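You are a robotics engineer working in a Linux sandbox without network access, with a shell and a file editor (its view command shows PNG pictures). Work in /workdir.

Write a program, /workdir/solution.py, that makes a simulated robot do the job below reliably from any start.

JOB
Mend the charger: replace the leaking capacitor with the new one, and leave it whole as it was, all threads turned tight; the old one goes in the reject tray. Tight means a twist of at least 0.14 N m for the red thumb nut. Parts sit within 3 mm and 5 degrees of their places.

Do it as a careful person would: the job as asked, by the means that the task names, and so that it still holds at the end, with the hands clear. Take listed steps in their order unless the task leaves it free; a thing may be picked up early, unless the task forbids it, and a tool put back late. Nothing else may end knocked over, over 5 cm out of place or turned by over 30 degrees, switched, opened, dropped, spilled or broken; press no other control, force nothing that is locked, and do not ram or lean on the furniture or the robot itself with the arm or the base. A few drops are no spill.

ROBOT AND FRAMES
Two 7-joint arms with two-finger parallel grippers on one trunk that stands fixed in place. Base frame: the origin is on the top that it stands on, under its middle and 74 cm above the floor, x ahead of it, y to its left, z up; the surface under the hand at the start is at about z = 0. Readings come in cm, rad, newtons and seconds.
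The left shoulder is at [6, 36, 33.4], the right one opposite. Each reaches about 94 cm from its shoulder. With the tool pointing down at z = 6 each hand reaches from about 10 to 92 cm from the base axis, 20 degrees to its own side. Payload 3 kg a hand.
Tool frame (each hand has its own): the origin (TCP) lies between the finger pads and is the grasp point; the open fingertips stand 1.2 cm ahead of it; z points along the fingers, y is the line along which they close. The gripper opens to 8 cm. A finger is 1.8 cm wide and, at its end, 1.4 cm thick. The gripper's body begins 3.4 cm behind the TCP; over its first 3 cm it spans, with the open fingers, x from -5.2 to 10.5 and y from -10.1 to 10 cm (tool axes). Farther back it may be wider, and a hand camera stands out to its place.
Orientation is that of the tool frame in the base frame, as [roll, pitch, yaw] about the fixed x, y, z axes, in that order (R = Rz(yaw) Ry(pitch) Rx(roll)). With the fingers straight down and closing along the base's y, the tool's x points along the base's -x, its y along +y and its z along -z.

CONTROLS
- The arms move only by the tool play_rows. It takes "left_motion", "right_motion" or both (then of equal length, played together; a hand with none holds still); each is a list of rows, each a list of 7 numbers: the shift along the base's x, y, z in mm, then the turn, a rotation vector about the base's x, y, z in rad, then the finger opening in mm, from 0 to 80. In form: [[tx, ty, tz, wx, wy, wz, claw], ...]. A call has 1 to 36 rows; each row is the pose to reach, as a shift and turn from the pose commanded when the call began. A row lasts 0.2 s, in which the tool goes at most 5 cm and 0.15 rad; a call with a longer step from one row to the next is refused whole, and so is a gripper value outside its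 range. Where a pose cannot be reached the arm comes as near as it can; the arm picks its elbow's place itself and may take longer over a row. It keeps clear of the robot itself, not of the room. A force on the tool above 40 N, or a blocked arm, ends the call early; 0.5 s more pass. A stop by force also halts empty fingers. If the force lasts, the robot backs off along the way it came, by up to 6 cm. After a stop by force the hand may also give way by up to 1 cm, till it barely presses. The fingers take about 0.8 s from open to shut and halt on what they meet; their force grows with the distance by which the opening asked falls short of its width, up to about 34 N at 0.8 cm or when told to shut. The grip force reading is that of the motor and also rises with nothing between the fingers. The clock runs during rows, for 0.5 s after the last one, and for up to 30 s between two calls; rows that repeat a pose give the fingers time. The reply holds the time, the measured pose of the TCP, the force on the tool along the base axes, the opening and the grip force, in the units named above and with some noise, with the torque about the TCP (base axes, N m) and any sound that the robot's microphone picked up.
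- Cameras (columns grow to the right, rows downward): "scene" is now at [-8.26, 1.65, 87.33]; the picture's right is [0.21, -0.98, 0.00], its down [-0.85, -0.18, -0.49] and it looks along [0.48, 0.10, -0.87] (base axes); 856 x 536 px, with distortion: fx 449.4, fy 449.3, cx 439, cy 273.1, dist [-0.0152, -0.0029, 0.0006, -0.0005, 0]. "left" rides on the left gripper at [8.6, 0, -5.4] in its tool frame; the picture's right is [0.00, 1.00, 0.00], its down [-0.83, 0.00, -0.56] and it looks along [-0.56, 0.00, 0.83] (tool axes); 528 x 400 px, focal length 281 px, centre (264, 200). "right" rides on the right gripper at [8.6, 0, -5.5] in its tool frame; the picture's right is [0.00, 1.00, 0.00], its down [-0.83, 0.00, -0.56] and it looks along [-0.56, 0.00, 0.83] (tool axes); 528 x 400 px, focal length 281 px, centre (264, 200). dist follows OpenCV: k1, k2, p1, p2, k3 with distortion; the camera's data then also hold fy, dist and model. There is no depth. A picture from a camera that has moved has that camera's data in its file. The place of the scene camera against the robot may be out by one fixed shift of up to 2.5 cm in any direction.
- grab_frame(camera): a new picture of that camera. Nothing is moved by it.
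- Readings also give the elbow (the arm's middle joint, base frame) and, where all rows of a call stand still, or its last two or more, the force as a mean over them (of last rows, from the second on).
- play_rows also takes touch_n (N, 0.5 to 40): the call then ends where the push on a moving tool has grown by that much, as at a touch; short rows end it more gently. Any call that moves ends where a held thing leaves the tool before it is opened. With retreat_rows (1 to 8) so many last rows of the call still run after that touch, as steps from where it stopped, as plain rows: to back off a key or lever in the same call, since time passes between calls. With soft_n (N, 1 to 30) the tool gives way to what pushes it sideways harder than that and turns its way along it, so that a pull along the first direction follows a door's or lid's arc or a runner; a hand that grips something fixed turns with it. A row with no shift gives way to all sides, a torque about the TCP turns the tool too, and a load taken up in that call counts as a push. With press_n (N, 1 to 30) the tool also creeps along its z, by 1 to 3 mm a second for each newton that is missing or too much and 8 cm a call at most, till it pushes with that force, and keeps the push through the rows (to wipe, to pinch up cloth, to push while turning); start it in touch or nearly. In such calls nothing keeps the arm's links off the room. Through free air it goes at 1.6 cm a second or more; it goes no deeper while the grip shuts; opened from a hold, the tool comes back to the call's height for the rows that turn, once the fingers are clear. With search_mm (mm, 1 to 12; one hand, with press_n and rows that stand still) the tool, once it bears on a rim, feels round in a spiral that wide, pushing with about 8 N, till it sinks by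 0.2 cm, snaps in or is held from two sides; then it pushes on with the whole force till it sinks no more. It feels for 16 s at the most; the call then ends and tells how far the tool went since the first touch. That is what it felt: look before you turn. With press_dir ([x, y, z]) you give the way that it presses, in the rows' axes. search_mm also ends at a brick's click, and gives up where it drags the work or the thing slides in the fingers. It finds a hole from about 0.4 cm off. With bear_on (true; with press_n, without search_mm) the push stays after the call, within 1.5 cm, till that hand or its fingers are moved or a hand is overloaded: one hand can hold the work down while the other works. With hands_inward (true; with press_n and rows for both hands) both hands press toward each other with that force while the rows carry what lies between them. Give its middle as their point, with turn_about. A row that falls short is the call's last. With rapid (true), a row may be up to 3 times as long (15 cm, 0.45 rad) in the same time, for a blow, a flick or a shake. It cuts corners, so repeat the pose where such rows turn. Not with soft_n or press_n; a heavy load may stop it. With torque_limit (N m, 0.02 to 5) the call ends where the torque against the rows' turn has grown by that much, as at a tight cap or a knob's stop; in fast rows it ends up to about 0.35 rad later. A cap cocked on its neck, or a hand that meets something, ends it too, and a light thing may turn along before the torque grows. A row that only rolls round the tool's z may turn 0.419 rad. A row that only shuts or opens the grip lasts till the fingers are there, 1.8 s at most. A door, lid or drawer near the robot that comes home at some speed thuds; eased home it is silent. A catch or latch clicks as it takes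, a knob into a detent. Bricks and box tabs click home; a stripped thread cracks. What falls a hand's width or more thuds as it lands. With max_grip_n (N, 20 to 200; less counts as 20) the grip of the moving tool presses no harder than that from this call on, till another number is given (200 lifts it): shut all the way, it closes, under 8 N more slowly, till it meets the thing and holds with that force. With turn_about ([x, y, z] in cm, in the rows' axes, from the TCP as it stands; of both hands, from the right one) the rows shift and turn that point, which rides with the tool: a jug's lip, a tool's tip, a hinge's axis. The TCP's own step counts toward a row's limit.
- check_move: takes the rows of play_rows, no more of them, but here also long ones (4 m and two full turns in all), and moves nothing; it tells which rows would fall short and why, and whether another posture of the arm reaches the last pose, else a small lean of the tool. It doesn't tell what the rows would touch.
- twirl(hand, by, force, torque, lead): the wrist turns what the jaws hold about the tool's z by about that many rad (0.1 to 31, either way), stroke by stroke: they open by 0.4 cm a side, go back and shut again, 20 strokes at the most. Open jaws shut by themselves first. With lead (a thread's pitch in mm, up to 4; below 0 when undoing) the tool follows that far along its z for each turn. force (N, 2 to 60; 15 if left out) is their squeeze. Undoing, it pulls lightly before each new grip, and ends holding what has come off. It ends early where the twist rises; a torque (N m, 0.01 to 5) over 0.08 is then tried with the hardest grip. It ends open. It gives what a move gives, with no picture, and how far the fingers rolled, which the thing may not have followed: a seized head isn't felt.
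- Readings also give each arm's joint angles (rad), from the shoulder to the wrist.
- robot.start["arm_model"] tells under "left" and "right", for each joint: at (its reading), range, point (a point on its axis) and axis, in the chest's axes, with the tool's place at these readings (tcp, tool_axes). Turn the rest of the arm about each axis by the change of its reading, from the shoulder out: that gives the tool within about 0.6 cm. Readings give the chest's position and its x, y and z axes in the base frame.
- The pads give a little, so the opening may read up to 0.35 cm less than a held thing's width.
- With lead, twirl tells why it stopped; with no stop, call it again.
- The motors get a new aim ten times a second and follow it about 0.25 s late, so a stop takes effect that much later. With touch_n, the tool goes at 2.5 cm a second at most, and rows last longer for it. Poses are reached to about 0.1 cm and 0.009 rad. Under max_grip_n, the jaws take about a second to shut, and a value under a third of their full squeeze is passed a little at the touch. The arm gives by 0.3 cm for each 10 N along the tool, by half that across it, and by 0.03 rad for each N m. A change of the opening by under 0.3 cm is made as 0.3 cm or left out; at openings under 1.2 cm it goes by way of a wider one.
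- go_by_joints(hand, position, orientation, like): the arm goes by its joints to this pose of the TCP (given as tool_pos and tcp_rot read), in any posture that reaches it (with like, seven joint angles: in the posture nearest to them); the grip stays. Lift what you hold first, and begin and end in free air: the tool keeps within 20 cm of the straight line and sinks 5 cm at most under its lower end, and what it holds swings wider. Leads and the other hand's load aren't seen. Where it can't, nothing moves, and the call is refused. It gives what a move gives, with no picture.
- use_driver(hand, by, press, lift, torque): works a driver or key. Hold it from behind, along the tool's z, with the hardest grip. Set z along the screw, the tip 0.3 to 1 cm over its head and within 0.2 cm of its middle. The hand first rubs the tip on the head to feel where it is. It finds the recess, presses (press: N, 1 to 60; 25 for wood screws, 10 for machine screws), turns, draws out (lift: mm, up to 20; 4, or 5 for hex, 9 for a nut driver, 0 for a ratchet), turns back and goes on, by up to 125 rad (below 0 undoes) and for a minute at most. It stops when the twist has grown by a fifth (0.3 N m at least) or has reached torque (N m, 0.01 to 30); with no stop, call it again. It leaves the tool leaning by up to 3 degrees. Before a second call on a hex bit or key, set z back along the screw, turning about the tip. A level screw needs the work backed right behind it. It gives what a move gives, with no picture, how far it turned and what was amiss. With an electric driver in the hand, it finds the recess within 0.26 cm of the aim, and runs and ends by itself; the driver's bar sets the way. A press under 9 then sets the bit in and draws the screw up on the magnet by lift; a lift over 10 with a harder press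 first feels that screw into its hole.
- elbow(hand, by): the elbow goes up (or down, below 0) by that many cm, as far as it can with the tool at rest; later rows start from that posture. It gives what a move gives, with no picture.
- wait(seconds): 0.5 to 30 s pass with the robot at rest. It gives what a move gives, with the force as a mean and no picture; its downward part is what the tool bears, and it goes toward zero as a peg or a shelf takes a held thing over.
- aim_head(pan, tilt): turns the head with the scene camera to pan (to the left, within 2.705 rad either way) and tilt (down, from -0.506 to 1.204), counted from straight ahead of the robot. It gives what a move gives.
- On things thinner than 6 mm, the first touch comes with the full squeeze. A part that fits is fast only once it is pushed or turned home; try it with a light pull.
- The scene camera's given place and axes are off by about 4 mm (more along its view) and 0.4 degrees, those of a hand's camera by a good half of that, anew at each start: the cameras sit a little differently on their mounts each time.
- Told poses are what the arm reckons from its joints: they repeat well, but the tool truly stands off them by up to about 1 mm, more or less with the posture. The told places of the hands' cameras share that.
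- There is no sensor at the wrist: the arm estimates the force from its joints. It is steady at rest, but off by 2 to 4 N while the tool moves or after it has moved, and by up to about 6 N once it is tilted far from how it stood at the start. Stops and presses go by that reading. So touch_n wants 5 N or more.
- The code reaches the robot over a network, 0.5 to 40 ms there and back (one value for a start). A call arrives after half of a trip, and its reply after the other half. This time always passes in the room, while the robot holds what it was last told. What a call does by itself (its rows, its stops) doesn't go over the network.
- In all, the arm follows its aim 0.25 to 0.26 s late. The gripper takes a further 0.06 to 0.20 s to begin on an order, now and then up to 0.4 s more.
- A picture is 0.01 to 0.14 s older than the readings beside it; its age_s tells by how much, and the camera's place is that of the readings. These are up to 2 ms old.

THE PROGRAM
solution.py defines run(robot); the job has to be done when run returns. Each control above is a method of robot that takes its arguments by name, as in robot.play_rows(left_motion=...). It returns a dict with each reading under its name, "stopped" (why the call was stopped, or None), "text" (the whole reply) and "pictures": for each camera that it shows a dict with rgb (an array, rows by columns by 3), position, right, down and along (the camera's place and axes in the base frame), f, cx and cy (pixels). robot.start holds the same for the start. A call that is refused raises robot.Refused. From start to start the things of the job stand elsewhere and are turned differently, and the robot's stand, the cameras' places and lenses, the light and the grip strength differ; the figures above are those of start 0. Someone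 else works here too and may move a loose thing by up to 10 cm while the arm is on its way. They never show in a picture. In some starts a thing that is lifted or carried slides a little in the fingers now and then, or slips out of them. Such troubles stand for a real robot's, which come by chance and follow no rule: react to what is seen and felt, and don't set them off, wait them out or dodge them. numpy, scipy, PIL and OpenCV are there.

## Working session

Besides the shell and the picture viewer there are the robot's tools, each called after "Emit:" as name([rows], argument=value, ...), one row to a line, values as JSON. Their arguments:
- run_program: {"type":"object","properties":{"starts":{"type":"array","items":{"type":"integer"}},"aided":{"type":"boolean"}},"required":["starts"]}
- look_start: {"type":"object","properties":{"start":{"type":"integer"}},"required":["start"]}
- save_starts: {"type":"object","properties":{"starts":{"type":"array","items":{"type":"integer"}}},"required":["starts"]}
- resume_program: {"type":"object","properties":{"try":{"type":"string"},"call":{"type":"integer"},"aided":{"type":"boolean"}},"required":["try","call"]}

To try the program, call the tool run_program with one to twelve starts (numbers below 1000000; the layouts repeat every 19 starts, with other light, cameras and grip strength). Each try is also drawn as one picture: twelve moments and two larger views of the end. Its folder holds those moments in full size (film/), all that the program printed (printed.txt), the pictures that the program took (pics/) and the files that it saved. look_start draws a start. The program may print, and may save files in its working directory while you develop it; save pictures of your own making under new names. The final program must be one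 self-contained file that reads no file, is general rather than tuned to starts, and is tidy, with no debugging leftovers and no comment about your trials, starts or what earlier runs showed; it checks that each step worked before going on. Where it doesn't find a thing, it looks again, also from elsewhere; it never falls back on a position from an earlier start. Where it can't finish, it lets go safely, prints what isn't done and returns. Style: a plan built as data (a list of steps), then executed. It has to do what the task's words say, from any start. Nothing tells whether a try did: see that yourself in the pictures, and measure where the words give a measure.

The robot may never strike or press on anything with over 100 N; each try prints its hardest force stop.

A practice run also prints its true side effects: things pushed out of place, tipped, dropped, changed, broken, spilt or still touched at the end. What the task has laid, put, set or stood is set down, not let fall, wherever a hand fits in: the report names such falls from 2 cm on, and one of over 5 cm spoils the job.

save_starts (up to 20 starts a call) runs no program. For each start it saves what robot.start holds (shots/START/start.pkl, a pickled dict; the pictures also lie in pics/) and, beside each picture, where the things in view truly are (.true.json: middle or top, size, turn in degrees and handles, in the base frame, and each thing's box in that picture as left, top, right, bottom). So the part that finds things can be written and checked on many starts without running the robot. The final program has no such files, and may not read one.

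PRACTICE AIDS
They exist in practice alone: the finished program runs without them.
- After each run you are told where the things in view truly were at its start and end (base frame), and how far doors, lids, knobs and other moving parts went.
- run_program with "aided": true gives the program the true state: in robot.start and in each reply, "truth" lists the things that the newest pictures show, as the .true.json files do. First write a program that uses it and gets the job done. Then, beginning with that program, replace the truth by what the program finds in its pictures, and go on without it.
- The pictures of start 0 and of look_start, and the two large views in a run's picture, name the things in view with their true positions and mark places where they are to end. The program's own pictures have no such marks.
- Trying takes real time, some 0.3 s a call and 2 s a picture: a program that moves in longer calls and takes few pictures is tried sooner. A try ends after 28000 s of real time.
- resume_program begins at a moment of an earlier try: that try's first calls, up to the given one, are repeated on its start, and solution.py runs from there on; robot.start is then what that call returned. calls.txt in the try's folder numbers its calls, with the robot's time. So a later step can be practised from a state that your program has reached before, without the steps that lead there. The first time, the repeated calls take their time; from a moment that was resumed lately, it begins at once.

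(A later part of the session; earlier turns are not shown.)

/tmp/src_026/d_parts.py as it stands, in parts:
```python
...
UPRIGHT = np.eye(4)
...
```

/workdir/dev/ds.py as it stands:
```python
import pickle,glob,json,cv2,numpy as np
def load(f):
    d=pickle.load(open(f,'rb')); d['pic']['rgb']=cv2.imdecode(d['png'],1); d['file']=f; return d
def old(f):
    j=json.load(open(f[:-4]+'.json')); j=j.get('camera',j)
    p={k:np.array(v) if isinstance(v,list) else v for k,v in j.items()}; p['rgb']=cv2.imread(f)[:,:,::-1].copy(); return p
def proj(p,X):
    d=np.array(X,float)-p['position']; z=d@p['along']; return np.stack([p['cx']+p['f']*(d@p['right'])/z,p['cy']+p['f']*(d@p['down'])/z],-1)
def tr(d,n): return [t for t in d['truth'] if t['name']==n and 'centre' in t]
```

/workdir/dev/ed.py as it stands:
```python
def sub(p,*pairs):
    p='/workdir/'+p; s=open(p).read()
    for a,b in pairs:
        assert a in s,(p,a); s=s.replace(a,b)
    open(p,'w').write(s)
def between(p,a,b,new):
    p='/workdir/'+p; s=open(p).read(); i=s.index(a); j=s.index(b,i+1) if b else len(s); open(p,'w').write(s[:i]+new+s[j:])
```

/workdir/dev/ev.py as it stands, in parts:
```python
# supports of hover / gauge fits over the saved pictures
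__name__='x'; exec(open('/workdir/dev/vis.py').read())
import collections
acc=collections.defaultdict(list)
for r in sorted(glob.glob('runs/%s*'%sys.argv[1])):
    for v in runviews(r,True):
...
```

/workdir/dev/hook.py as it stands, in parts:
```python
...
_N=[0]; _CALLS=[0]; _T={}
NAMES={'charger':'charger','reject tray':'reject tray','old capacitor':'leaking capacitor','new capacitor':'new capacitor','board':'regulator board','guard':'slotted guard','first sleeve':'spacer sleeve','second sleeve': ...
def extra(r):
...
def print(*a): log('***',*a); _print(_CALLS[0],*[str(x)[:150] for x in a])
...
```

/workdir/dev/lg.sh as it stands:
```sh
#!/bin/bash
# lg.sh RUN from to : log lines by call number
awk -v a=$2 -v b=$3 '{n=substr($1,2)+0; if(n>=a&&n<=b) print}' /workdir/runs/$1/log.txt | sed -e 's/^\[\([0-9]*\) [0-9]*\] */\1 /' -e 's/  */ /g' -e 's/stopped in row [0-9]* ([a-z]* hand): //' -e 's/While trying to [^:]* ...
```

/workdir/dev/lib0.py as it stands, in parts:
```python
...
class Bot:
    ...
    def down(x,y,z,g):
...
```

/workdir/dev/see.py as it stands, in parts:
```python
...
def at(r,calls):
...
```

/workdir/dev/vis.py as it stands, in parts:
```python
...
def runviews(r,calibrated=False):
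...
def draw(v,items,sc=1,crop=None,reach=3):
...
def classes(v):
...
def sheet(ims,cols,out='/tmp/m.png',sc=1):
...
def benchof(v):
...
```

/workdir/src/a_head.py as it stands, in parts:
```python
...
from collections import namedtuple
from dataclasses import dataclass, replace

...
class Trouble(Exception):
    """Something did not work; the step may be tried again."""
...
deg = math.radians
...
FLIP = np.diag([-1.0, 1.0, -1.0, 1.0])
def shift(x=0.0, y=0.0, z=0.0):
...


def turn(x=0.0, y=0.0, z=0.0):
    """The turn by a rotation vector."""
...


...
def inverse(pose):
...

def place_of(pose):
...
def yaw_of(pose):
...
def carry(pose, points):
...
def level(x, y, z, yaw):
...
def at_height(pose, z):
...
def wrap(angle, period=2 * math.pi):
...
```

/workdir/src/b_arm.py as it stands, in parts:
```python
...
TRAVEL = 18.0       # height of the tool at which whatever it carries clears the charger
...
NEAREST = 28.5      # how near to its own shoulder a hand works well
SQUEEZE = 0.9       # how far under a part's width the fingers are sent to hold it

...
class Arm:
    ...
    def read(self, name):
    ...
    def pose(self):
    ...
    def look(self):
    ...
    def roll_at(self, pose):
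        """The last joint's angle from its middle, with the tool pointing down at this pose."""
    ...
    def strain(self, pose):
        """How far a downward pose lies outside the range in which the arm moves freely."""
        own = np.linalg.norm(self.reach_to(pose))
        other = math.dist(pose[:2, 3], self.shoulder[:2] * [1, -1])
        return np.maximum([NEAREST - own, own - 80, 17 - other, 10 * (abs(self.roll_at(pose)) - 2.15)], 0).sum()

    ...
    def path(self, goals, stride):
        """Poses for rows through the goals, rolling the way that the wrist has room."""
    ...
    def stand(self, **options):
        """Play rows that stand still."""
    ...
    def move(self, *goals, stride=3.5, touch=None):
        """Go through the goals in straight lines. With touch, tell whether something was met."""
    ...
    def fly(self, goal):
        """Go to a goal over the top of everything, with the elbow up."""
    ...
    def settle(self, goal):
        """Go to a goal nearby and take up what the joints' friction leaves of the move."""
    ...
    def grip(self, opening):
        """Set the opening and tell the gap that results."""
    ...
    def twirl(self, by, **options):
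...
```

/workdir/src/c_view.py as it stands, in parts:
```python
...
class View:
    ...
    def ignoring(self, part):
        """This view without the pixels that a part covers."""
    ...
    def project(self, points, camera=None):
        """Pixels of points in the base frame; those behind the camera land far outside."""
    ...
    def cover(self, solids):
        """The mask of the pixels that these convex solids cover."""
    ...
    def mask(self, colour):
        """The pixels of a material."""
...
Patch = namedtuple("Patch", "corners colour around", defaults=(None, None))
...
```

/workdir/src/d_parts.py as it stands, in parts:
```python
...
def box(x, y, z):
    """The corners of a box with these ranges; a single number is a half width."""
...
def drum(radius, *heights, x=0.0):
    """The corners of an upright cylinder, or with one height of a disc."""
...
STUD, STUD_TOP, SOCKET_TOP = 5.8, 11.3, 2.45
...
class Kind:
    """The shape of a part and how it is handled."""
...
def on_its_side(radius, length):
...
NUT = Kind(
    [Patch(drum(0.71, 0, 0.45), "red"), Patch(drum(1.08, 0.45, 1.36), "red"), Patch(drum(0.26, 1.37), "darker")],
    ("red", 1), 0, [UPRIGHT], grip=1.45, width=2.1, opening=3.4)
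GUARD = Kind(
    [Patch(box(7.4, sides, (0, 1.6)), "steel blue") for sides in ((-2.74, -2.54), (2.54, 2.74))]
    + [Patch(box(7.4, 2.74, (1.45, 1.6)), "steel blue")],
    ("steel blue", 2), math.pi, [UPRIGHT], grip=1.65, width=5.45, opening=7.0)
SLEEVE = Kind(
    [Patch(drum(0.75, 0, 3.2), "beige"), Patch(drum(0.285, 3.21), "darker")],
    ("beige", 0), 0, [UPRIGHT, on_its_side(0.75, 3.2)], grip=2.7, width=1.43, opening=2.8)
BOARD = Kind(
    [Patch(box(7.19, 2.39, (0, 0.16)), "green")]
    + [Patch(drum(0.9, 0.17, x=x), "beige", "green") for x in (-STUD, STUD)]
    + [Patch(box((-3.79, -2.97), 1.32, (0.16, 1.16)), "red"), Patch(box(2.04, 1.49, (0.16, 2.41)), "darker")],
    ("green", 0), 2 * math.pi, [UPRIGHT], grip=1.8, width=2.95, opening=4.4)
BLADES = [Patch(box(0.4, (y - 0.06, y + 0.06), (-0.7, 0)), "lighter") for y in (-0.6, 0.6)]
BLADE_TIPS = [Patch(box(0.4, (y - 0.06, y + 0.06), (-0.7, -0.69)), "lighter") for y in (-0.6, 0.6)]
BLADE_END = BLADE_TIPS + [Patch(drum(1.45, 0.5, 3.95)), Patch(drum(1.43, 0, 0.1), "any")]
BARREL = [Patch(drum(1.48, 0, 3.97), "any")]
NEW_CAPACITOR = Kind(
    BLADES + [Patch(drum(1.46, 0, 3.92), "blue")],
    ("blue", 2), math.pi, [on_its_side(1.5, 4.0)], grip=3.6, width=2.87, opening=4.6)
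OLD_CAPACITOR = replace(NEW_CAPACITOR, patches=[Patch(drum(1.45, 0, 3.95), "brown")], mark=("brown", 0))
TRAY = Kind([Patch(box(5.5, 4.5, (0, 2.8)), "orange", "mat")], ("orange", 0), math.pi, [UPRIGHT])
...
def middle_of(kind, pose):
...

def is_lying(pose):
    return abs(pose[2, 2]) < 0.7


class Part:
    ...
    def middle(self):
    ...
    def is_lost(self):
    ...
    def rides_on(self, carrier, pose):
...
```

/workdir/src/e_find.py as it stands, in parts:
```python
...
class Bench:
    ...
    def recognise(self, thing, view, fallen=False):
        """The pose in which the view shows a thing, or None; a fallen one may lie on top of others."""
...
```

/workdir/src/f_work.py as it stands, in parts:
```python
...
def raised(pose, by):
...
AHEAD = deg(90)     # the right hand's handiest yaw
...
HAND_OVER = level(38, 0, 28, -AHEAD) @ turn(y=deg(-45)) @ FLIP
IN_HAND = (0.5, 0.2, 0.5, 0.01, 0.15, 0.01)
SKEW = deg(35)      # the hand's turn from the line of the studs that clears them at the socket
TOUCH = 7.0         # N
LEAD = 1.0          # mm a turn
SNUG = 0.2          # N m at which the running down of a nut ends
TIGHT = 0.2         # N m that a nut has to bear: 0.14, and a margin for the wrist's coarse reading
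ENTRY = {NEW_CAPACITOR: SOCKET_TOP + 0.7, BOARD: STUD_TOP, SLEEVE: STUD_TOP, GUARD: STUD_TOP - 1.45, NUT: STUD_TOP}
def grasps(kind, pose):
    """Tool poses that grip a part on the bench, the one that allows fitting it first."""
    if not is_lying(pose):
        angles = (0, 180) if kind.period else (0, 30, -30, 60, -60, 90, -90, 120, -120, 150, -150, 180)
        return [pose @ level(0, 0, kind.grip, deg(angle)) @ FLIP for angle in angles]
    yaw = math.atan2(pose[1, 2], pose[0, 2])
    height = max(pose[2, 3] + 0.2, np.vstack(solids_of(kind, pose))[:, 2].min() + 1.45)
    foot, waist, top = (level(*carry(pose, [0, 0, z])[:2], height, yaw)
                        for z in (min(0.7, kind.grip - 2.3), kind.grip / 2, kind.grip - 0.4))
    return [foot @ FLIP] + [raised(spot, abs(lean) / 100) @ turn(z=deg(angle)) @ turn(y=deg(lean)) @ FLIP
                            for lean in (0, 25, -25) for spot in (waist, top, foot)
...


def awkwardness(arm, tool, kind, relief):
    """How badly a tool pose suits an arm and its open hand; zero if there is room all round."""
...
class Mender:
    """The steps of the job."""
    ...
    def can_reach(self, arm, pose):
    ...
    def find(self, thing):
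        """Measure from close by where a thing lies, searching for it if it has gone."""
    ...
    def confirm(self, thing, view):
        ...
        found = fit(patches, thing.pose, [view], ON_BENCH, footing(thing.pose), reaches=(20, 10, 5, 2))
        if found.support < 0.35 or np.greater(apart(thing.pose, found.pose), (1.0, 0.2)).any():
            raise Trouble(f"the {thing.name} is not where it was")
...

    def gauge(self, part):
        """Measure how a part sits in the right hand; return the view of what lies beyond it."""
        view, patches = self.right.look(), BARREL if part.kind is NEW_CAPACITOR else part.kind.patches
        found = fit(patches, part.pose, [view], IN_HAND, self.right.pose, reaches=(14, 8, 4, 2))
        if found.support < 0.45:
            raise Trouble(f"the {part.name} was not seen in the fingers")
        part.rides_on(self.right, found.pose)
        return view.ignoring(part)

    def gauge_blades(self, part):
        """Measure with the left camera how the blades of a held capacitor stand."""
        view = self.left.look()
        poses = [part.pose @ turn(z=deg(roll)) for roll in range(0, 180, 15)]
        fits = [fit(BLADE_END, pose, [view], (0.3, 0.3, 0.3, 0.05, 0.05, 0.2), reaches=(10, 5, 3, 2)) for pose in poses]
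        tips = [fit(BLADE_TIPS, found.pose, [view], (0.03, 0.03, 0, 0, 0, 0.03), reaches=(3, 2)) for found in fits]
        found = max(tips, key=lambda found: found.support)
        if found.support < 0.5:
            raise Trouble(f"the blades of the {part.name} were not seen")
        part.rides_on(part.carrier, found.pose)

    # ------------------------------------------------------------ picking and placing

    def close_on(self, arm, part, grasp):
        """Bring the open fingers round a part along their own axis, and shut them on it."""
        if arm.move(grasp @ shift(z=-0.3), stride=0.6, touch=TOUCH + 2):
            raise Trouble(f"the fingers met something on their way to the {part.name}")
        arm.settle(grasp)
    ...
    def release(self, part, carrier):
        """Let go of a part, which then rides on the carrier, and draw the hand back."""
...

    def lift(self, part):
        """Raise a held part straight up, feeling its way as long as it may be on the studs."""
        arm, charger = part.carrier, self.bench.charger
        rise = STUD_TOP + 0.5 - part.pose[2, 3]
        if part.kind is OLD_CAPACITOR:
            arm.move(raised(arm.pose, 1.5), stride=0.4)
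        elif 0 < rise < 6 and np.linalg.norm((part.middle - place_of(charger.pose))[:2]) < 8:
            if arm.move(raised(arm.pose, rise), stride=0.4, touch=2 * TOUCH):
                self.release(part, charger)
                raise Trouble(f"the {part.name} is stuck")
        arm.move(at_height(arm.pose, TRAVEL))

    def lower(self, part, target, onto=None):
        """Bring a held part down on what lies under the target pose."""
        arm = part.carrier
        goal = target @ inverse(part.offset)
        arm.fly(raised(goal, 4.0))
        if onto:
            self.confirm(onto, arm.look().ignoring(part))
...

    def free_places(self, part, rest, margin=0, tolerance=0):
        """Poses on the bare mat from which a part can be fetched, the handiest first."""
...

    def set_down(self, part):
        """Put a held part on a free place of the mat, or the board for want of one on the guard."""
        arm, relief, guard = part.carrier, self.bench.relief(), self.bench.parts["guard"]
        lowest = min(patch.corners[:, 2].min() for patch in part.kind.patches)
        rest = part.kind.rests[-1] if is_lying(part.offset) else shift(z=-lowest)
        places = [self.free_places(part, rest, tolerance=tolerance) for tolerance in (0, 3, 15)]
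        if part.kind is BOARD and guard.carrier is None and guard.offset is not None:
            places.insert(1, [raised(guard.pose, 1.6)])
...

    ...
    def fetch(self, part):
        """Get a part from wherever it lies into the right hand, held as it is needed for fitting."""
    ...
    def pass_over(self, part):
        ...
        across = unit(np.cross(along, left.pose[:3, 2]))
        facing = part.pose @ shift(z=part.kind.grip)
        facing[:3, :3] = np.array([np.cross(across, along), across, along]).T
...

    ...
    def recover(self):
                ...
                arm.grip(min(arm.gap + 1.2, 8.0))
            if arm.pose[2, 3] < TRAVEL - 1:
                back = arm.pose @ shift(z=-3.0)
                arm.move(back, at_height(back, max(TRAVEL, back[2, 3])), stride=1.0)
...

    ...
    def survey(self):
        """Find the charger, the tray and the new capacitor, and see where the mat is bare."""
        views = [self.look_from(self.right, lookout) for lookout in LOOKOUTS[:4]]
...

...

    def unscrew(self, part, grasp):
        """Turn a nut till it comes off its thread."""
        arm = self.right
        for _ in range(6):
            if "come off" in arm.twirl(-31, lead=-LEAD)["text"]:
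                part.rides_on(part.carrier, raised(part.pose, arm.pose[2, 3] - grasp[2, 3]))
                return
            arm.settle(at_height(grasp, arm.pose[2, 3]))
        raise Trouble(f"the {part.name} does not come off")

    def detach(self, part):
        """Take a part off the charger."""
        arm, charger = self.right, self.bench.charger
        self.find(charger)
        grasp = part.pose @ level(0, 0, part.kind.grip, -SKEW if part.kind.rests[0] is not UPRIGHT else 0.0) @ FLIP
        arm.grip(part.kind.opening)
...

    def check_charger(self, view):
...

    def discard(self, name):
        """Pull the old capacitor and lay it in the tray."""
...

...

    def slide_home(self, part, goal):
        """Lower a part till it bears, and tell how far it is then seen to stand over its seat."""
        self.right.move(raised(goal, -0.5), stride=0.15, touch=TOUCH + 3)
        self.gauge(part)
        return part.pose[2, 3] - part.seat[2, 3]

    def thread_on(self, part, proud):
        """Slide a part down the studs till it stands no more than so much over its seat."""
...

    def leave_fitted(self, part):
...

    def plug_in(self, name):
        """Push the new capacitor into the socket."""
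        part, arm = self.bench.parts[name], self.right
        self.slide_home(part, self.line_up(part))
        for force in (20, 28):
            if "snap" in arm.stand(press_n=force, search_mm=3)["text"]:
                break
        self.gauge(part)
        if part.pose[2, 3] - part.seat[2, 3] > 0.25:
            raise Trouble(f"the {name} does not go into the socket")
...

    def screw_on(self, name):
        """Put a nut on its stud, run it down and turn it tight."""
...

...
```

```bash
cd /workdir && cp -r src /tmp/src_033 && python3 - <<'E'
import sys; sys.path.insert(0,'dev')
from ed import *
sub('src/d_parts.py',
('("beige", 0), 0, [UPRIGHT, on_its_side(0.75, 3.2)], grip=2.7,','("beige", 0), 0, [UPRIGHT, on_its_side(0.75, 3.2)], grip=2.2,'),
('BLADE_TIPS = [Patch(box(0.4, (y - 0.06, y + 0.06), (-0.7, -0.69))','BLADE_TIPS = [Patch(box(0.44, (y - 0.07, y + 0.07), (-0.7, -0.69))'),
('''def is_lying(pose):''','''def length_of(kind):
    """The height of a part's top above its foot."""
    return max(patch.corners[:, 2].max() for patch in kind.patches)


def is_lying(pose):'''))
sub('src/b_arm.py',('own - 80,','own - 68,'))
sub('src/f_work.py',
('IN_HAND = (0.5, 0.2, 0.5, 0.01, 0.15, 0.01)\n','''AS_GRIPPED = (0.04, 0.2, 1.0, 0.01, 0.01, 0.01)
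PASSED_OVER = (0.3, 0.2, 1.0, 0.01, 0.01, 0.01)
SWAYING = (0.5, 0.2, 1.0, 0.01, 0.15, 0.01)
'''),
('LEAD = 1.0          # mm a turn\n','LEAD = 0.8          # mm a turn\nTHREAD = 0.5        # how far a nut rises till it leaves its thread\n'),
('for z in (min(0.7, kind.grip - 2.3), kind.grip / 2, kind.grip - 0.4))','for z in (min(0.7, length - 2.7), length / 2, length - 0.7))'),
('    yaw = math.atan2(pose[1, 2], pose[0, 2])\n','    yaw, length = math.atan2(pose[1, 2], pose[0, 2]), length_of(kind)\n'),
('facing = part.pose @ shift(z=part.kind.grip)','facing = part.pose @ shift(z=length_of(part.kind) - 0.35)'),
('found.support < 0.35 or','found.support < 0.3 or'),
)
between('src/f_work.py','    def gauge(self, part):','    # ------------------------------------------------------------ picking','''    def gauge(self, part):
        """Measure how a part sits in the right hand, where it may have slid; return the view beyond it."""
        view, patches = self.right.look(), BARREL if part.kind is NEW_CAPACITOR else part.kind.patches
        slack = {NUT: AS_GRIPPED, SLEEVE: AS_GRIPPED, NEW_CAPACITOR: PASSED_OVER}.get(part.kind, SWAYING)
        for slack in (slack, SWAYING):
            found = max((fit(patches, raised(part.pose, -slid), [view], slack, self.right.pose, reaches=(14, 8, 4, 2))
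                         for slid in (0, 0.7, 1.4)), key=lambda found: found.support)
            if found.support > 0.55:
                break
        if found.support < 0.4:
            raise Trouble(f"the {part.name} was not seen in the fingers")
        part.rides_on(self.right, found.pose)
        return view.ignoring(part)

    def gauge_blades(self, part):
        """Measure with the left camera how the blades of a held capacitor stand."""
        view = self.left.look()
        poses = [part.pose @ turn(z=deg(roll)) for roll in range(0, 180, 15)]
        ends = [fit(BLADE_END, pose, [view], (0.3, 0.3, 0.3, 0.02, 0.02, 2.0)) for pose in poses]
        tips = [fit(BLADE_TIPS, end.pose, [view], (0.1, 0.1, 0.1, 0, 0, 2.0), reaches=(4, 3, 3, 2)) for end in ends]
        found = max(tips, key=lambda found: found.support)
        if found.support < 0.55:
            raise Trouble(f"the blades of the {part.name} were not seen")
        part.rides_on(part.carrier, found.pose)

''')
E
cat > dev/ev2.py <<'E'
# gauge results over the saved pictures
__name__='x'; exec(open('/workdir/dev/vis.py').read())
import collections
NAMES={'new capacitor':'new capacitor','board':'regulator board','guard':'slotted guard','sleeve':'spacer sleeve','nut':'red thumb nut'}
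acc=collections.defaultdict(list)
for r in sorted(glob.glob('runs/%s*'%sys.argv[1])):
    for v in runviews(r,True):
        tag=v.d['tag'].split('/')
        if tag[0]!='gauge' or tag[1] not in('line_up','set_down') or v.d['step']>17: continue
        b=benchof(v); p=b.held[0]
        class M: 
            class right: pose=v.tool; look=lambda:v
        p.carrier=M.right; before=p.offset.copy(); sup=[]
        _f=fit
        def fit(*a,**k): f=_f(*a,**k); sup.append(f.support); return f
        try: Mender.gauge(M,p)
        except Trouble as e: print(r,v.d['call'],e)
        fit=_f
        t=min([t for t in v.d['truth'] if t['name']==NAMES[p.name.replace('first ','').replace('second ','')] and 'centre' in t],key=lambda t:np.linalg.norm(p.middle-t['centre']))
        e=v.tool[:3,:3].T@(p.middle-t['centre']); d=place_of(p.offset)-place_of(before)
        acc[p.kind.mark[0]].append(np.r_[e,d,max(sup)])
        if p.kind is NEW_CAPACITOR or max(sup)<.6 or np.abs(e).max()>.25 or np.abs(d).max()>.3: print(r[-2:],v.d['call'],p.name,'err',e,'d',d,np.array(sup))
for k,a in acc.items(): a=np.array(a); print(k,len(a),a.mean(0),a.std(0),a[:,-1].min().round(2))
E
time python3 dev/ev2.py 033
```

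```text
real	0m4.996s
user	0m4.615s
sys	0m0.398s
```

```bash
cd /workdir && ls runs/033_start19 | head -20; python3 - <<'E'
import pickle,glob,collections
print(collections.Counter(pickle.load(open(f,'rb'))['tag'] for f in glob.glob('/workdir/runs/033_start19/v*.pkl')))
E
```

```text
calls.txt
film
film.png
joints.txt
log.txt
pics
printed.txt
s00.pkl
s01.pkl
s02.pkl
s03.pkl
s04.pkl
s05.pkl
s06.pkl
s07.pkl
s08.pkl
s09.pkl
s10.pkl
s11.pkl
s12.pkl
Counter({'look_from/views_of/find/g': 20, 'look_from/calibrate/carry_out/carry_out': 6, 'detach/fetch/take_off/carry_out': 6, 'gauge/g/slide_home/g': 6, 'gauge/g/set_down/take_off': 6, 'gauge/g/line_up/thread_on': 5, 'look_from/survey/carry_out/carry_out': 4, 'pick_up/fetch/line_up/plug_in': 3, 'gauge_blades/g/pass_over/fetch': 2, 'pick_up/fetch/line_up/thread_on': 2, 'gauge/g/plug_in/carry_out': 1, 'lower/discard/carry_out/carry_out': 1, 'detach/fetch/discard/carry_out': 1, 'look_from/discard/carry_out/carry_out': 1, 'gauge/g/set_down/give_up': 1, 'gauge/g/line_up/plug_in': 1})
```

```bash
cd /workdir && sed -i "s/tag\[1\] not in/tag[2] not in/" dev/ev2.py && time python3 dev/ev2.py 033
```

```text
19 128 first sleeve err [-0.14  0.03  0.03] d [0.01 0.08 0.03] [0.54 0.56 0.24]
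19 149 second sleeve err [-0.2   0.01  0.05] d [0.01 0.08 0.04] [0.59 0.59 0.23]
19 277 new capacitor err [-0.25 -0.08  0.16] d [-0.06  0.12 -0.  ] [0.87 0.68 0.7 ]
20 85 second nut err [0.03 0.13 0.02] d [-0.01  0.09  0.4 ] [0.9  0.91 0.13]
20 125 first sleeve err [0.04 0.13 0.  ] d [-0.02  0.12 -0.02] [0.54 0.53 0.17 0.54 0.55 0.19]
20 147 second sleeve err [0.11 0.15 0.05] d [ 0.05  0.12 -0.02] [0.5  0.16 0.2  0.5  0.18 0.13]
22 59 first nut err [ 0.19  0.02 -0.13] d [-0.   -0.    0.02] [0.56 0.12 0.12]
22 130 first sleeve err [-0.13 -0.05  0.07] d [ 0.02 -0.02 -0.  ] [0.59 0.3  0.36]
23 203 second sleeve err [-0.12  0.03 -0.02] d [ 0.01  0.06 -0.  ] [0.58 0.29 0.25]
23 356 new capacitor err [-0.16  0.01  0.15] d [0.06 0.12 0.11] [0.84 0.84 0.49]
24 260 new capacitor err [-0.11 -0.1   0.19] d [-0.12 -0.   -0.14] [0.84 0.72 0.65]
25 137 first sleeve err [0.07 0.03 0.02] d [0.   0.04 1.33] [0.3  0.82 0.82]
25 140 first sleeve err [0.07 0.02 0.01] d [0.01 0.03 1.32] [0.32 0.79 0.79]
25 143 first sleeve err [0.07 0.04 0.01] d [0.   0.05 1.31] [0.3  0.79 0.79]
26 66 first nut err [-0.06  0.19  0.03] d [-0.    0.12  0.45] [0.91 0.91 0.11]
27 57 first nut err [-0.29  0.07  0.08] d [-0.37  0.07  0.28] [0.54 0.5  0.   0.88 0.89 0.  ]
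28 74 first nut err [-0.04  0.06  0.15] d [0.01 0.05 0.36] [0.84 0.84 0.16]
28 101 second nut err [ 0.01 -0.01  0.08] d [ 0.   -0.    0.49] [0.89 0.9  0.13]
29 86 second nut err [ 0.11  0.09 -0.17] d [-0.    0.11 -0.03] [0.57 0.08 0.  ]
29 262 new capacitor err [-0.29  0.14  0.11] d [-0.15  0.04  0.11] [0.87 0.87 0.7 ]
35 333 new capacitor err [-0.05  0.02  0.14] d [-0.    0.06  0.03] [0.79 0.85 0.58]
red 24 [ 0.01  0.03 -0.01 -0.02  0.02  0.15  0.81] [0.1  0.08 0.09 0.07 0.07 0.15 0.13] 0.56
steel blue 12 [-0.    0.03  0.06  0.04  0.03  0.01  0.95] [0.1  0.09 0.05 0.06 0.07 0.02 0.03] 0.89
beige 46 [-0.02  0.03  0.03  0.01  0.02  0.1   0.7 ] [0.09 0.08 0.04 0.02 0.06 0.32 0.07] 0.5
green 16 [-0.03  0.04  0.02  0.03  0.03 -0.01  0.74] [0.09 0.09 0.05 0.06 0.06 0.03 0.05] 0.63
blue 5 [-0.17 -0.    0.15 -0.05  0.07  0.02  0.86] [0.09 0.09 0.03 0.08 0.05 0.09 0.01] 0.84
real	0m22.273s
user	0m22.077s
sys	0m0.203s
```

```bash
cd /workdir && cat > dev/ev3.py <<'E'
__name__='x'; exec(open('/workdir/dev/see.py').read())
C=[('033_start19',277),('033_start23',356),('033_start24',260),('033_start29',262),('033_start35',333),('026_start2',238)]
vs=[at(r,[c])[0] for r,c in C]; ims=[]
for rad,L in((1.48,3.97),(1.45,3.92),(1.43,3.9)):
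    out=[]
    for v in vs:
        p=benchof(v).held[0]; B=[Patch(drum(rad,0,L),'any')]
        f=fit(B,p.pose,[v],PASSED_OVER,v.tool,reaches=(14,8,4,2)); t=[t for t in v.d['truth'] if t['name']=='new capacitor'][0]
        out.append(np.r_[v.tool[:3,:3].T@(middle_of(NEW_CAPACITOR,f.pose)-t['centre']),f.support])
        if rad==1.45: ims.append(draw(v,[(B,f.pose)],3,(400,460)))
    print(rad,np.array(out).mean(0),np.array(out).std(0),t['size'])
sheet(ims[:3],3)
E
python3 dev/ev3.py
```

```text
1.48 [-0.18 -0.01  0.15  0.84] [0.08 0.08 0.03 0.03] [3.0, 3.0, 4.7]
1.45 [-0.05 -0.01  0.02  0.83] [0.08 0.08 0.03 0.04] [3.0, 3.0, 4.7]
1.43 [ 0.03 -0.02 -0.05  0.81] [0.08 0.08 0.02 0.05] [3.0, 3.0, 4.7]
```

View /tmp/m.png

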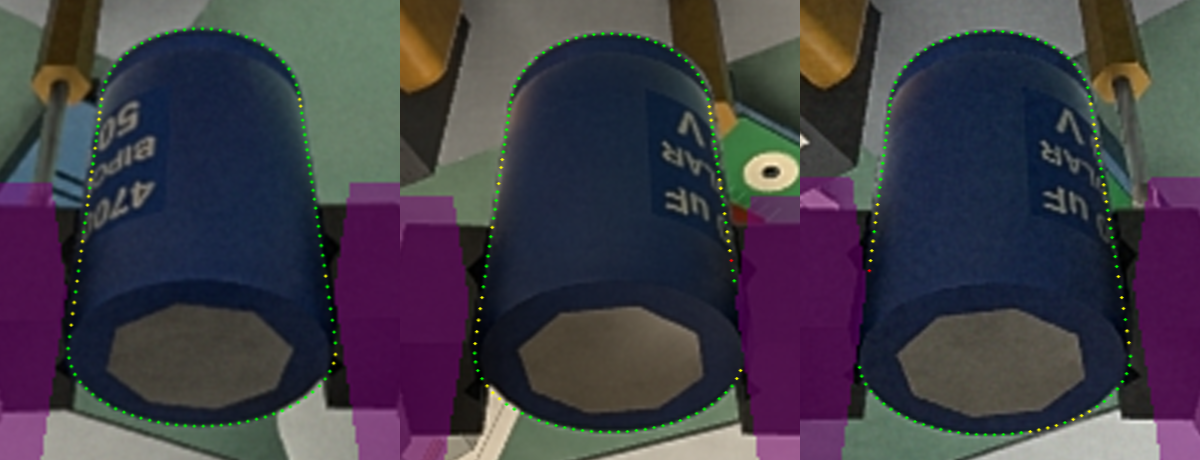

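```bash
cd /workdir && sed -i 's/BARREL = \[Patch(drum(1.48, 0, 3.97), "any")\]/BARREL = [Patch(drum(1.445, 0, 3.92), "any")]/' src/d_parts.py && cat > dev/tr.py <<'E'
__name__='x'; exec(open('/workdir/dev/vis.py').read())
ims=[]
for r in sorted(glob.glob('runs/%s*'%sys.argv[1])):
    for v in runviews(r,True):
        if not v.d['tag'].startswith('look_from/discard'): continue
        b=benchof(v); p=b.parts['old capacitor']; t=[t for t in v.d['truth'] if t['name']=='leaking capacitor'][0]
        keep=p.pose; p.carrier,p.offset=None,keep
        pose=b.recognise(p,v,True)
        print(r[-2:],'none' if pose is None else middle_of(p.kind,pose)-t['centre'],t['centre'],t['tilt'],carry(inverse(b.tray.pose),t['centre']))
        ims.append(np.hstack([draw(v,[(TRAY.patches,b.tray.pose)]+([] if pose is None else [(p.kind.patches,pose)]),1,(200,170)),cv2.getRectSubPix(classes(v),(200,170),tuple(v.project(b.tray.middle).tolist()))]))
sheet(ims,3)
E
python3 dev/tr.py 033
```

```text
19 none [39.1, 0.4, 1.9] 90 [ 1.42 -0.77  1.9 ]
20 [ 0.21  0.12 -0.2 ] [34.9, -1.2, 1.9] 90 [-0.18 -0.92  1.9 ]
22 none [33.3, -2.4, 1.9] 90 [ 0.74 -0.72  1.9 ]
23 none [27.9, -1.1, 1.9] 90 [0.36 1.37 1.9 ]
24 none [30.0, -4.7, 1.9] 90 [ 0.88 -0.62  1.9 ]
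26 [-0.47 -0.11 -0.01] [39.4, -3.0, 1.9] 90 [0.49 0.68 1.9 ]
27 [ 0.33  0.19 -0.15] [33.8, 1.9, 1.9] 90 [-1.19 -0.94  1.9 ]
28 none [42.0, 7.0, 1.9] 90 [ 1.19 -2.14  1.9 ]
29 [ 0.25  0.16 -0.06] [34.6, -6.6, 1.9] 90 [-1.11 -0.84  1.9 ]
32 [-0.22  0.03 -0.06] [31.4, 6.6, 1.9] 90 [0.92 0.88 1.9 ]
35 none [28.1, 0.3, 1.9] 90 [ 0.88 -0.23  1.9 ]
```

View /tmp/m.png

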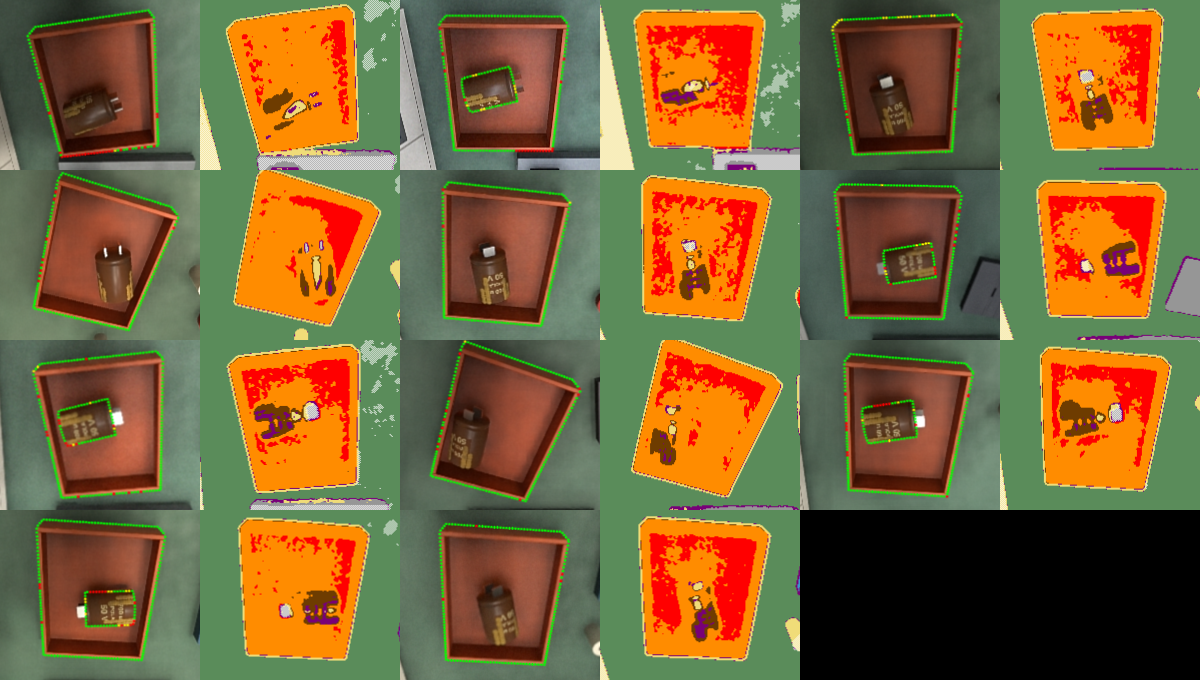

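```bash
cd /workdir && cat > dev/tr.py <<'E'
__name__='x'; exec(open('/workdir/dev/vis.py').read())
for r in sorted(glob.glob('runs/%s*'%sys.argv[1])):
    o=[]
    for v in runviews(r,True):
        if 'discard' not in v.d['tag'].split('/')[1:2] and not (v.d['step']==9 and v.d['tag'].startswith('look_from/views_of')): continue
        b=benchof(v)
        ins=v.cover([carry(b.tray.pose,box(5.0,4.0,(2.8,2.8)))])&~v.hidden
        d=np.linalg.norm(place_of(v.camera)-b.tray.middle)
        o.append('%s %d/%d %.3f'%(v.d['tag'].split('/')[1][:4],(ins&v.mask('brown')).sum(),ins.sum(),(ins&~v.mask('red')&~v.mask('orange')).sum()/max(ins.sum(),1)))
    print(r[-2:],o)
E
python3 dev/tr.py 033
```

```text
19 ['view 487/7564 0.000', 'view 1253/11421 0.000', 'disc 10133/21896 0.209', 'disc 2977/11573 0.076']
20 ['view 801/7660 0.000', 'view 965/11653 0.000', 'disc 9801/22476 0.153', 'disc 2485/11702 0.066']
22 ['view 192/1225 0.000', 'view 1261/11743 0.000', 'disc 10791/24045 0.227', 'disc 2642/11964 0.091']
23 ['view 0/0 0.000', 'view 1714/11565 0.000', 'disc 11835/23258 0.238', 'disc 3235/11622 0.066']
24 ['view 0/0 0.000', 'view 1236/11580 0.000', 'disc 9351/23461 0.217', 'disc 2764/11641 0.086']
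25 []
26 ['view 16/2882 0.017', 'view 961/11263 0.017', 'disc 9500/21834 0.137', 'disc 2224/11465 0.090']
27 ['view 90/3734 0.000', 'view 1062/12021 0.000', 'disc 10118/23400 0.186', 'disc 2883/12143 0.111']
28 ['view 18/2640 0.000', 'view 1361/11555 0.000', 'disc 9756/23517 0.214', 'disc 3112/11648 0.074']
29 ['view 0/0 0.000', 'view 1260/11697 0.000', 'disc 11082/22260 0.171', 'disc 3254/11809 0.106']
32 ['view 8/794 0.024', 'view 1510/11734 0.000', 'disc 11008/22495 0.163', 'disc 3107/11769 0.102']
35 ['view 0/0 0.000', 'view 1075/11699 0.000', 'disc 9155/23924 0.198', 'disc 2652/11806 0.079']
```

```bash
cd /workdir && python3 - <<'E'
import sys; sys.path.insert(0,'dev')
from ed import *
sub('src/d_parts.py',
('''OLD_CAPACITOR = replace(NEW_CAPACITOR, patches=[Patch(drum(1.45, 0, 3.95), "brown")], mark=("brown", 0))''',
'''OLD_CAPACITOR = Kind(
    [Patch(drum(1.45, 0, 3.95), "brown")],
    ("brown", 0), 0, [UPRIGHT, on_its_side(1.5, 4.0)], grip=3.6, width=2.87, opening=4.6)'''))
sub('src/a_head.py',('import dataclass, replace','import dataclass'))
sub('src/f_work.py',
('-SKEW if part.kind.rests[0] is not UPRIGHT else 0.0','-SKEW if part.kind is OLD_CAPACITOR else 0.0'),
('''            if arm.pose[2, 3] < TRAVEL - 1:
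                back''','''            if arm.pose[2, 3] < TRAVEL - 1 and arm.load:
                self.lift(arm.load)
            elif arm.pose[2, 3] < TRAVEL - 1:
                back'''),
('''        lowest = min(patch.corners[:, 2].min() for patch in part.kind.patches)
        rest = part.kind.rests[-1] if is_lying(part.offset) else shift(z=-lowest)
        places = [self.free_places(part, rest, tolerance=tolerance) for tolerance in (0, 3, 15)]
''','''        if is_lying(part.offset):
            rest = part.kind.rests[-1] @ turn(z=-math.atan2(part.offset[2, 1], part.offset[2, 0]))
        else:
            rest = shift(z=-min(patch.corners[:, 2].min() for patch in part.kind.patches))
        places = [itertools.islice(self.free_places(part, rest, tolerance=tolerance), 60) for tolerance in (0, 3, 15)]
'''))
between('src/f_work.py','    def lift(self, part):','    def lower(self','''    def lift(self, part):
        """Raise a held part straight up, feeling its way as long as it may be on the studs.

        A nut is unscrewed as it rises, or the mouth of its thread would hold it back.
        """
        arm, charger = part.carrier, self.bench.charger
        rise = STUD_TOP + 0.5 - part.pose[2, 3]
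        if part.kind in (OLD_CAPACITOR, NEW_CAPACITOR):
            arm.move(raised(arm.pose, 1.5), stride=0.4)
        elif 0 < rise < 6 and math.dist(part.middle[:2], charger.pose[:2, 3]) < 8:
            twist, stride = (-0.9, 0.1) if part.kind is NUT else (0.0, 0.4)
            if arm.move(raised(arm.pose, rise) @ turn(z=twist), stride=stride, touch=2 * TOUCH):
                self.release(part, charger)
                part.offset = part.seat
                raise Trouble(f"the {part.name} is stuck")
        arm.move(at_height(arm.pose, TRAVEL))

''')
between('src/f_work.py','    def unscrew(self','    def detach(self','''    def unscrew(self, part, grasp):
        """Turn a nut till it comes off its thread or will turn no more, and keep hold of it."""
        arm = self.right
        for _ in range(6):
            reply = arm.twirl(-31, lead=-LEAD)
            if reply["stopped"]:
                part.offset = raised(part.seat, THREAD)
                if "still held" not in reply["text"]:
                    arm.grip(part.kind.opening)
                    self.close_on(arm, part, raised(grasp, THREAD))
                return
            arm.settle(at_height(grasp, min(arm.pose[2, 3], grasp[2, 3] + THREAD)))
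        raise Trouble(f"the {part.name} does not come off")

''')
between('src/f_work.py','    def discard(self','    def slide_home(self','''    def is_tray_filled(self):
        """Whether something shows in the tray."""
        view = self.find(self.bench.tray)
        mouth = view.cover([carry(self.bench.tray.pose, box(5.0, 4.0, (2.8, 2.8)))]) & ~view.hidden
        return (mouth & ~view.mask("red") & ~view.mask("orange")).sum() > 0.035 * mouth.sum()

    def place_in_tray(self, part):
        """The pose in which a held capacitor leans on the floor of the tray, ready to lie down."""
        tray = self.bench.tray
        relief = self.bench.relief(without=tray)
        yaws = sorted(np.arange(4) * math.pi / 2 + yaw_of(tray.pose), key=lambda yaw: abs(wrap(yaw - AHEAD)))
        for yaw, side in itertools.product(yaws, (1, -1)):
            target = level(*tray.pose[:2, 3], 1.15, yaw) @ shift(-1.5 * side) @ turn(y=deg(20) * side)
            tool = target @ inverse(part.offset)
            if not awkwardness(self.right, tool, part.kind, relief) and self.can_reach(self.right, tool):
                return target
        raise Trouble("the hand does not fit over the tray")

    def discard(self, name):
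        """Pull the old capacitor and lay it in the tray."""
        part, tray = self.bench.parts[name], self.bench.tray
        if part.carrier is None and self.is_tray_filled():
            return
        self.fetch(part)
        self.find(tray)
        self.lower(part, self.place_in_tray(part), tray)
        self.release(part, None)
        part.is_lost()
        if not self.is_tray_filled():
            raise Trouble(f"the {name} is not in the tray")

    def line_up(self, part):
        """Bring a part just over its studs or its socket, and tell the tool pose that seats it."""
        arm, charger = self.right, self.bench.charger
        blocks_the_view = part.kind in (GUARD, BOARD)
        if blocks_the_view:
            if part.carrier is arm:
                self.set_down(part)
            self.find(charger)
        self.fetch(part)
        if not blocks_the_view:
            self.find(charger)
        if part.kind.period == math.pi and abs(yaw_of(FLIP @ part.offset)) > math.pi / 2:
            part.offset = part.offset @ turn(z=math.pi)
        seat = charger.pose @ part.seat
        arm.fly(at_height(seat, STUD_TOP + 2.0) @ inverse(part.offset))
        self.check_charger(self.gauge(part))
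        over = at_height(seat, ENTRY[part.kind] + 0.4) @ inverse(part.offset)
        if arm.move(raised(over, 0.3), stride=0.6, touch=TOUCH + 2):
            raise Trouble(f"the {part.name} met something on its way down")
        arm.settle(over)
        return seat @ inverse(part.offset)

''')
between('src/f_work.py','    def slide_home(self','    def thread_on(self','''    def slide_home(self, part, goal):
        """Lower a part till it bears, and tell how far it then stands over its seat."""
        if not self.right.move(raised(goal, -1.0), stride=0.15, touch=TOUCH + 3):
            raise Trouble(f"the {part.name} met no seat")
        return part.pose[2, 3] - part.seat[2, 3]

''')
between('src/f_work.py','    def plug_in(self','    def screw_on(self','''    def plug_in(self, name):
        """Push the new capacitor into the socket till it snaps in."""
        part, arm = self.bench.parts[name], self.right
        self.slide_home(part, self.line_up(part))
        if not any("snap" in arm.stand(press_n=force, search_mm=3)["text"] for force in (20, 28)):
            raise Trouble(f"the {name} does not snap into the socket")
        self.leave_fitted(part)

''')
E
grep -n "slide_home" runs/033_start*/log.txt runs/028*/log.txt | grep -v capac | cut -c1-120; dev/lg.sh 033_start19 285 420 150 | grep -i "touch\|gauge\|\*\*\*"
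```

```text
runs/033_start19/log.txt:98:[310 771]    slide_home board left -0.00 F[-2.5 -1.1  9.6]
runs/033_start23/log.txt:108:[387 866]    slide_home board left 0.17 F[ 0.1 -0.3 -0.7]
runs/033_start24/log.txt:94:[292 746]    slide_home board left 0.03 F[ 1.6 -0.5  1.2]
runs/033_start29/log.txt:95:[293 751]    slide_home board left 0.02 F[0.1 0.4 0.9]
runs/033_start35/log.txt:120:[364 1005]    slide_home board left -0.03 F[0.3 0.9 4. ]
runs/028_start2/log.txt:14:[285 681]    slide_home board left 0.00 F[-2.4 -1.   2.7]
runs/028_start2/log.txt:24:[306 711]    slide_home second sleeve left 0.00 F[-1.6 -2.4  2.8]
runs/028_start2/log.txt:34:[327 740]    slide_home first sleeve left -0.00 F[-1.4 -2.3  2.1]
runs/028_start2/log.txt:45:[349 767]    slide_home guard left 0.01 F[-1.5 -1.8  3.2]
runs/028_start2/log.txt:56:[375 796]    slide_home second nut left 0.43 F[-1.  -2.1  2. ]
303 gauge hold[0.01 0.03 1.79] rot[-0.1 0.2 0. ] s0.83 [32.71 15.26 13.57] yaw90.0 tilt0.1 err[ 0.01 0.16 -0.03] true -90.0/0
310 gauge hold[0. 0.01 1.8 ] rot[ 0. 0.2 -0. ] s0.80 [32.74 15.27 7.9 ] yaw89.5 tilt0.4 err[-0.06 0.17 -0. ] true -90.0/0
330 gauge hold[-0.05 0.04 2.81] rot[ 0.3 -0.4 -0. ] s0.59 [32.78 20.94 13.79] yaw89.3 tilt0.4 err[-0.02 0.14 -0.01] true -91.0/1
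333 play_rows z9.66 F [-1.5, -3.9, 1.3] gap 1.44 TOUCH 
334 *** the second sleeve was not seen in the fingers.
340 gauge hold[-0.03 0.07 2.78] rot[ 0.5 0. -0. ] s0.60 [32.74 21.02 13.94] yaw89.9 tilt0.5 err[-0.06 0.12 0.04] true -91.0/1
343 play_rows z9.68 F [-1.0, -0.2, 1.3] gap 1.44 TOUCH 
344 *** the second sleeve was not seen in the fingers.
350 gauge hold[-0.02 0.07 2.8 ] rot[ 0.5 0.4 -0. ] s0.60 [32.71 21.09 13.82] yaw89.4 tilt0.7 err[-0.09 0.09 0.02] true -92.0/1
354 play_rows z9.65 F [0.8, 0.7, 1.4] gap 1.44 TOUCH 
355 *** the second sleeve was not seen in the fingers.
361 gauge hold[-0.03 0.08 2.77] rot[ 0.5 0.4 -0. ] s0.56 [32.71 21.08 13.96] yaw89.6 tilt0.1 err[-0.09 0.08 0.06] true -92.0/1
366 play_rows z9.66 F [-1.1, -0.2, -0.4] gap 1.44 TOUCH 
367 *** the second sleeve was not seen in the fingers.
367 *** Not done: put the second sleeve back; put the first sleeve back; put the guard back; turn the second thumb nut tight; turn the first thumb nut
371 gauge hold[-0.05 0.05 2.79] rot[0.3 0.2 0. ] s0.70 [ 38.01 -14.95 16.84] yaw89.9 tilt0.4 err[0.01 0.05 0.04] true -91.0/1
374 play_rows z2.77 F [-0.3, -0.2, 1.3] gap 1.44 TOUCH 
```

```bash
cd /workdir && python3 - <<'E'
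import sys; sys.path.insert(0,'dev')
from ed import *
sub('src/f_work.py',
('''            twist, stride = (-0.9, 0.1) if part.kind is NUT else (0.0, 0.4)
''','''            room = np.clip(arm.roll_at(arm.pose) + ROLL, 0, 0.9)
            twist, stride = (-room, 0.1) if part.kind is NUT else (0.0, 0.4)
'''))
sub('src/b_arm.py',('10 * (abs(self.roll_at(pose)) - 2.15)','10 * (abs(self.roll_at(pose)) - ROLL)'),
('SQUEEZE = 0.9 ','ROLL = 2.15         # how far its last joint may stand from the middle\nSQUEEZE = 0.9 '))
E
./build.sh full.py && python3 -m pyflakes solution.py 2>/dev/null | head
```

```text
(no output)
```

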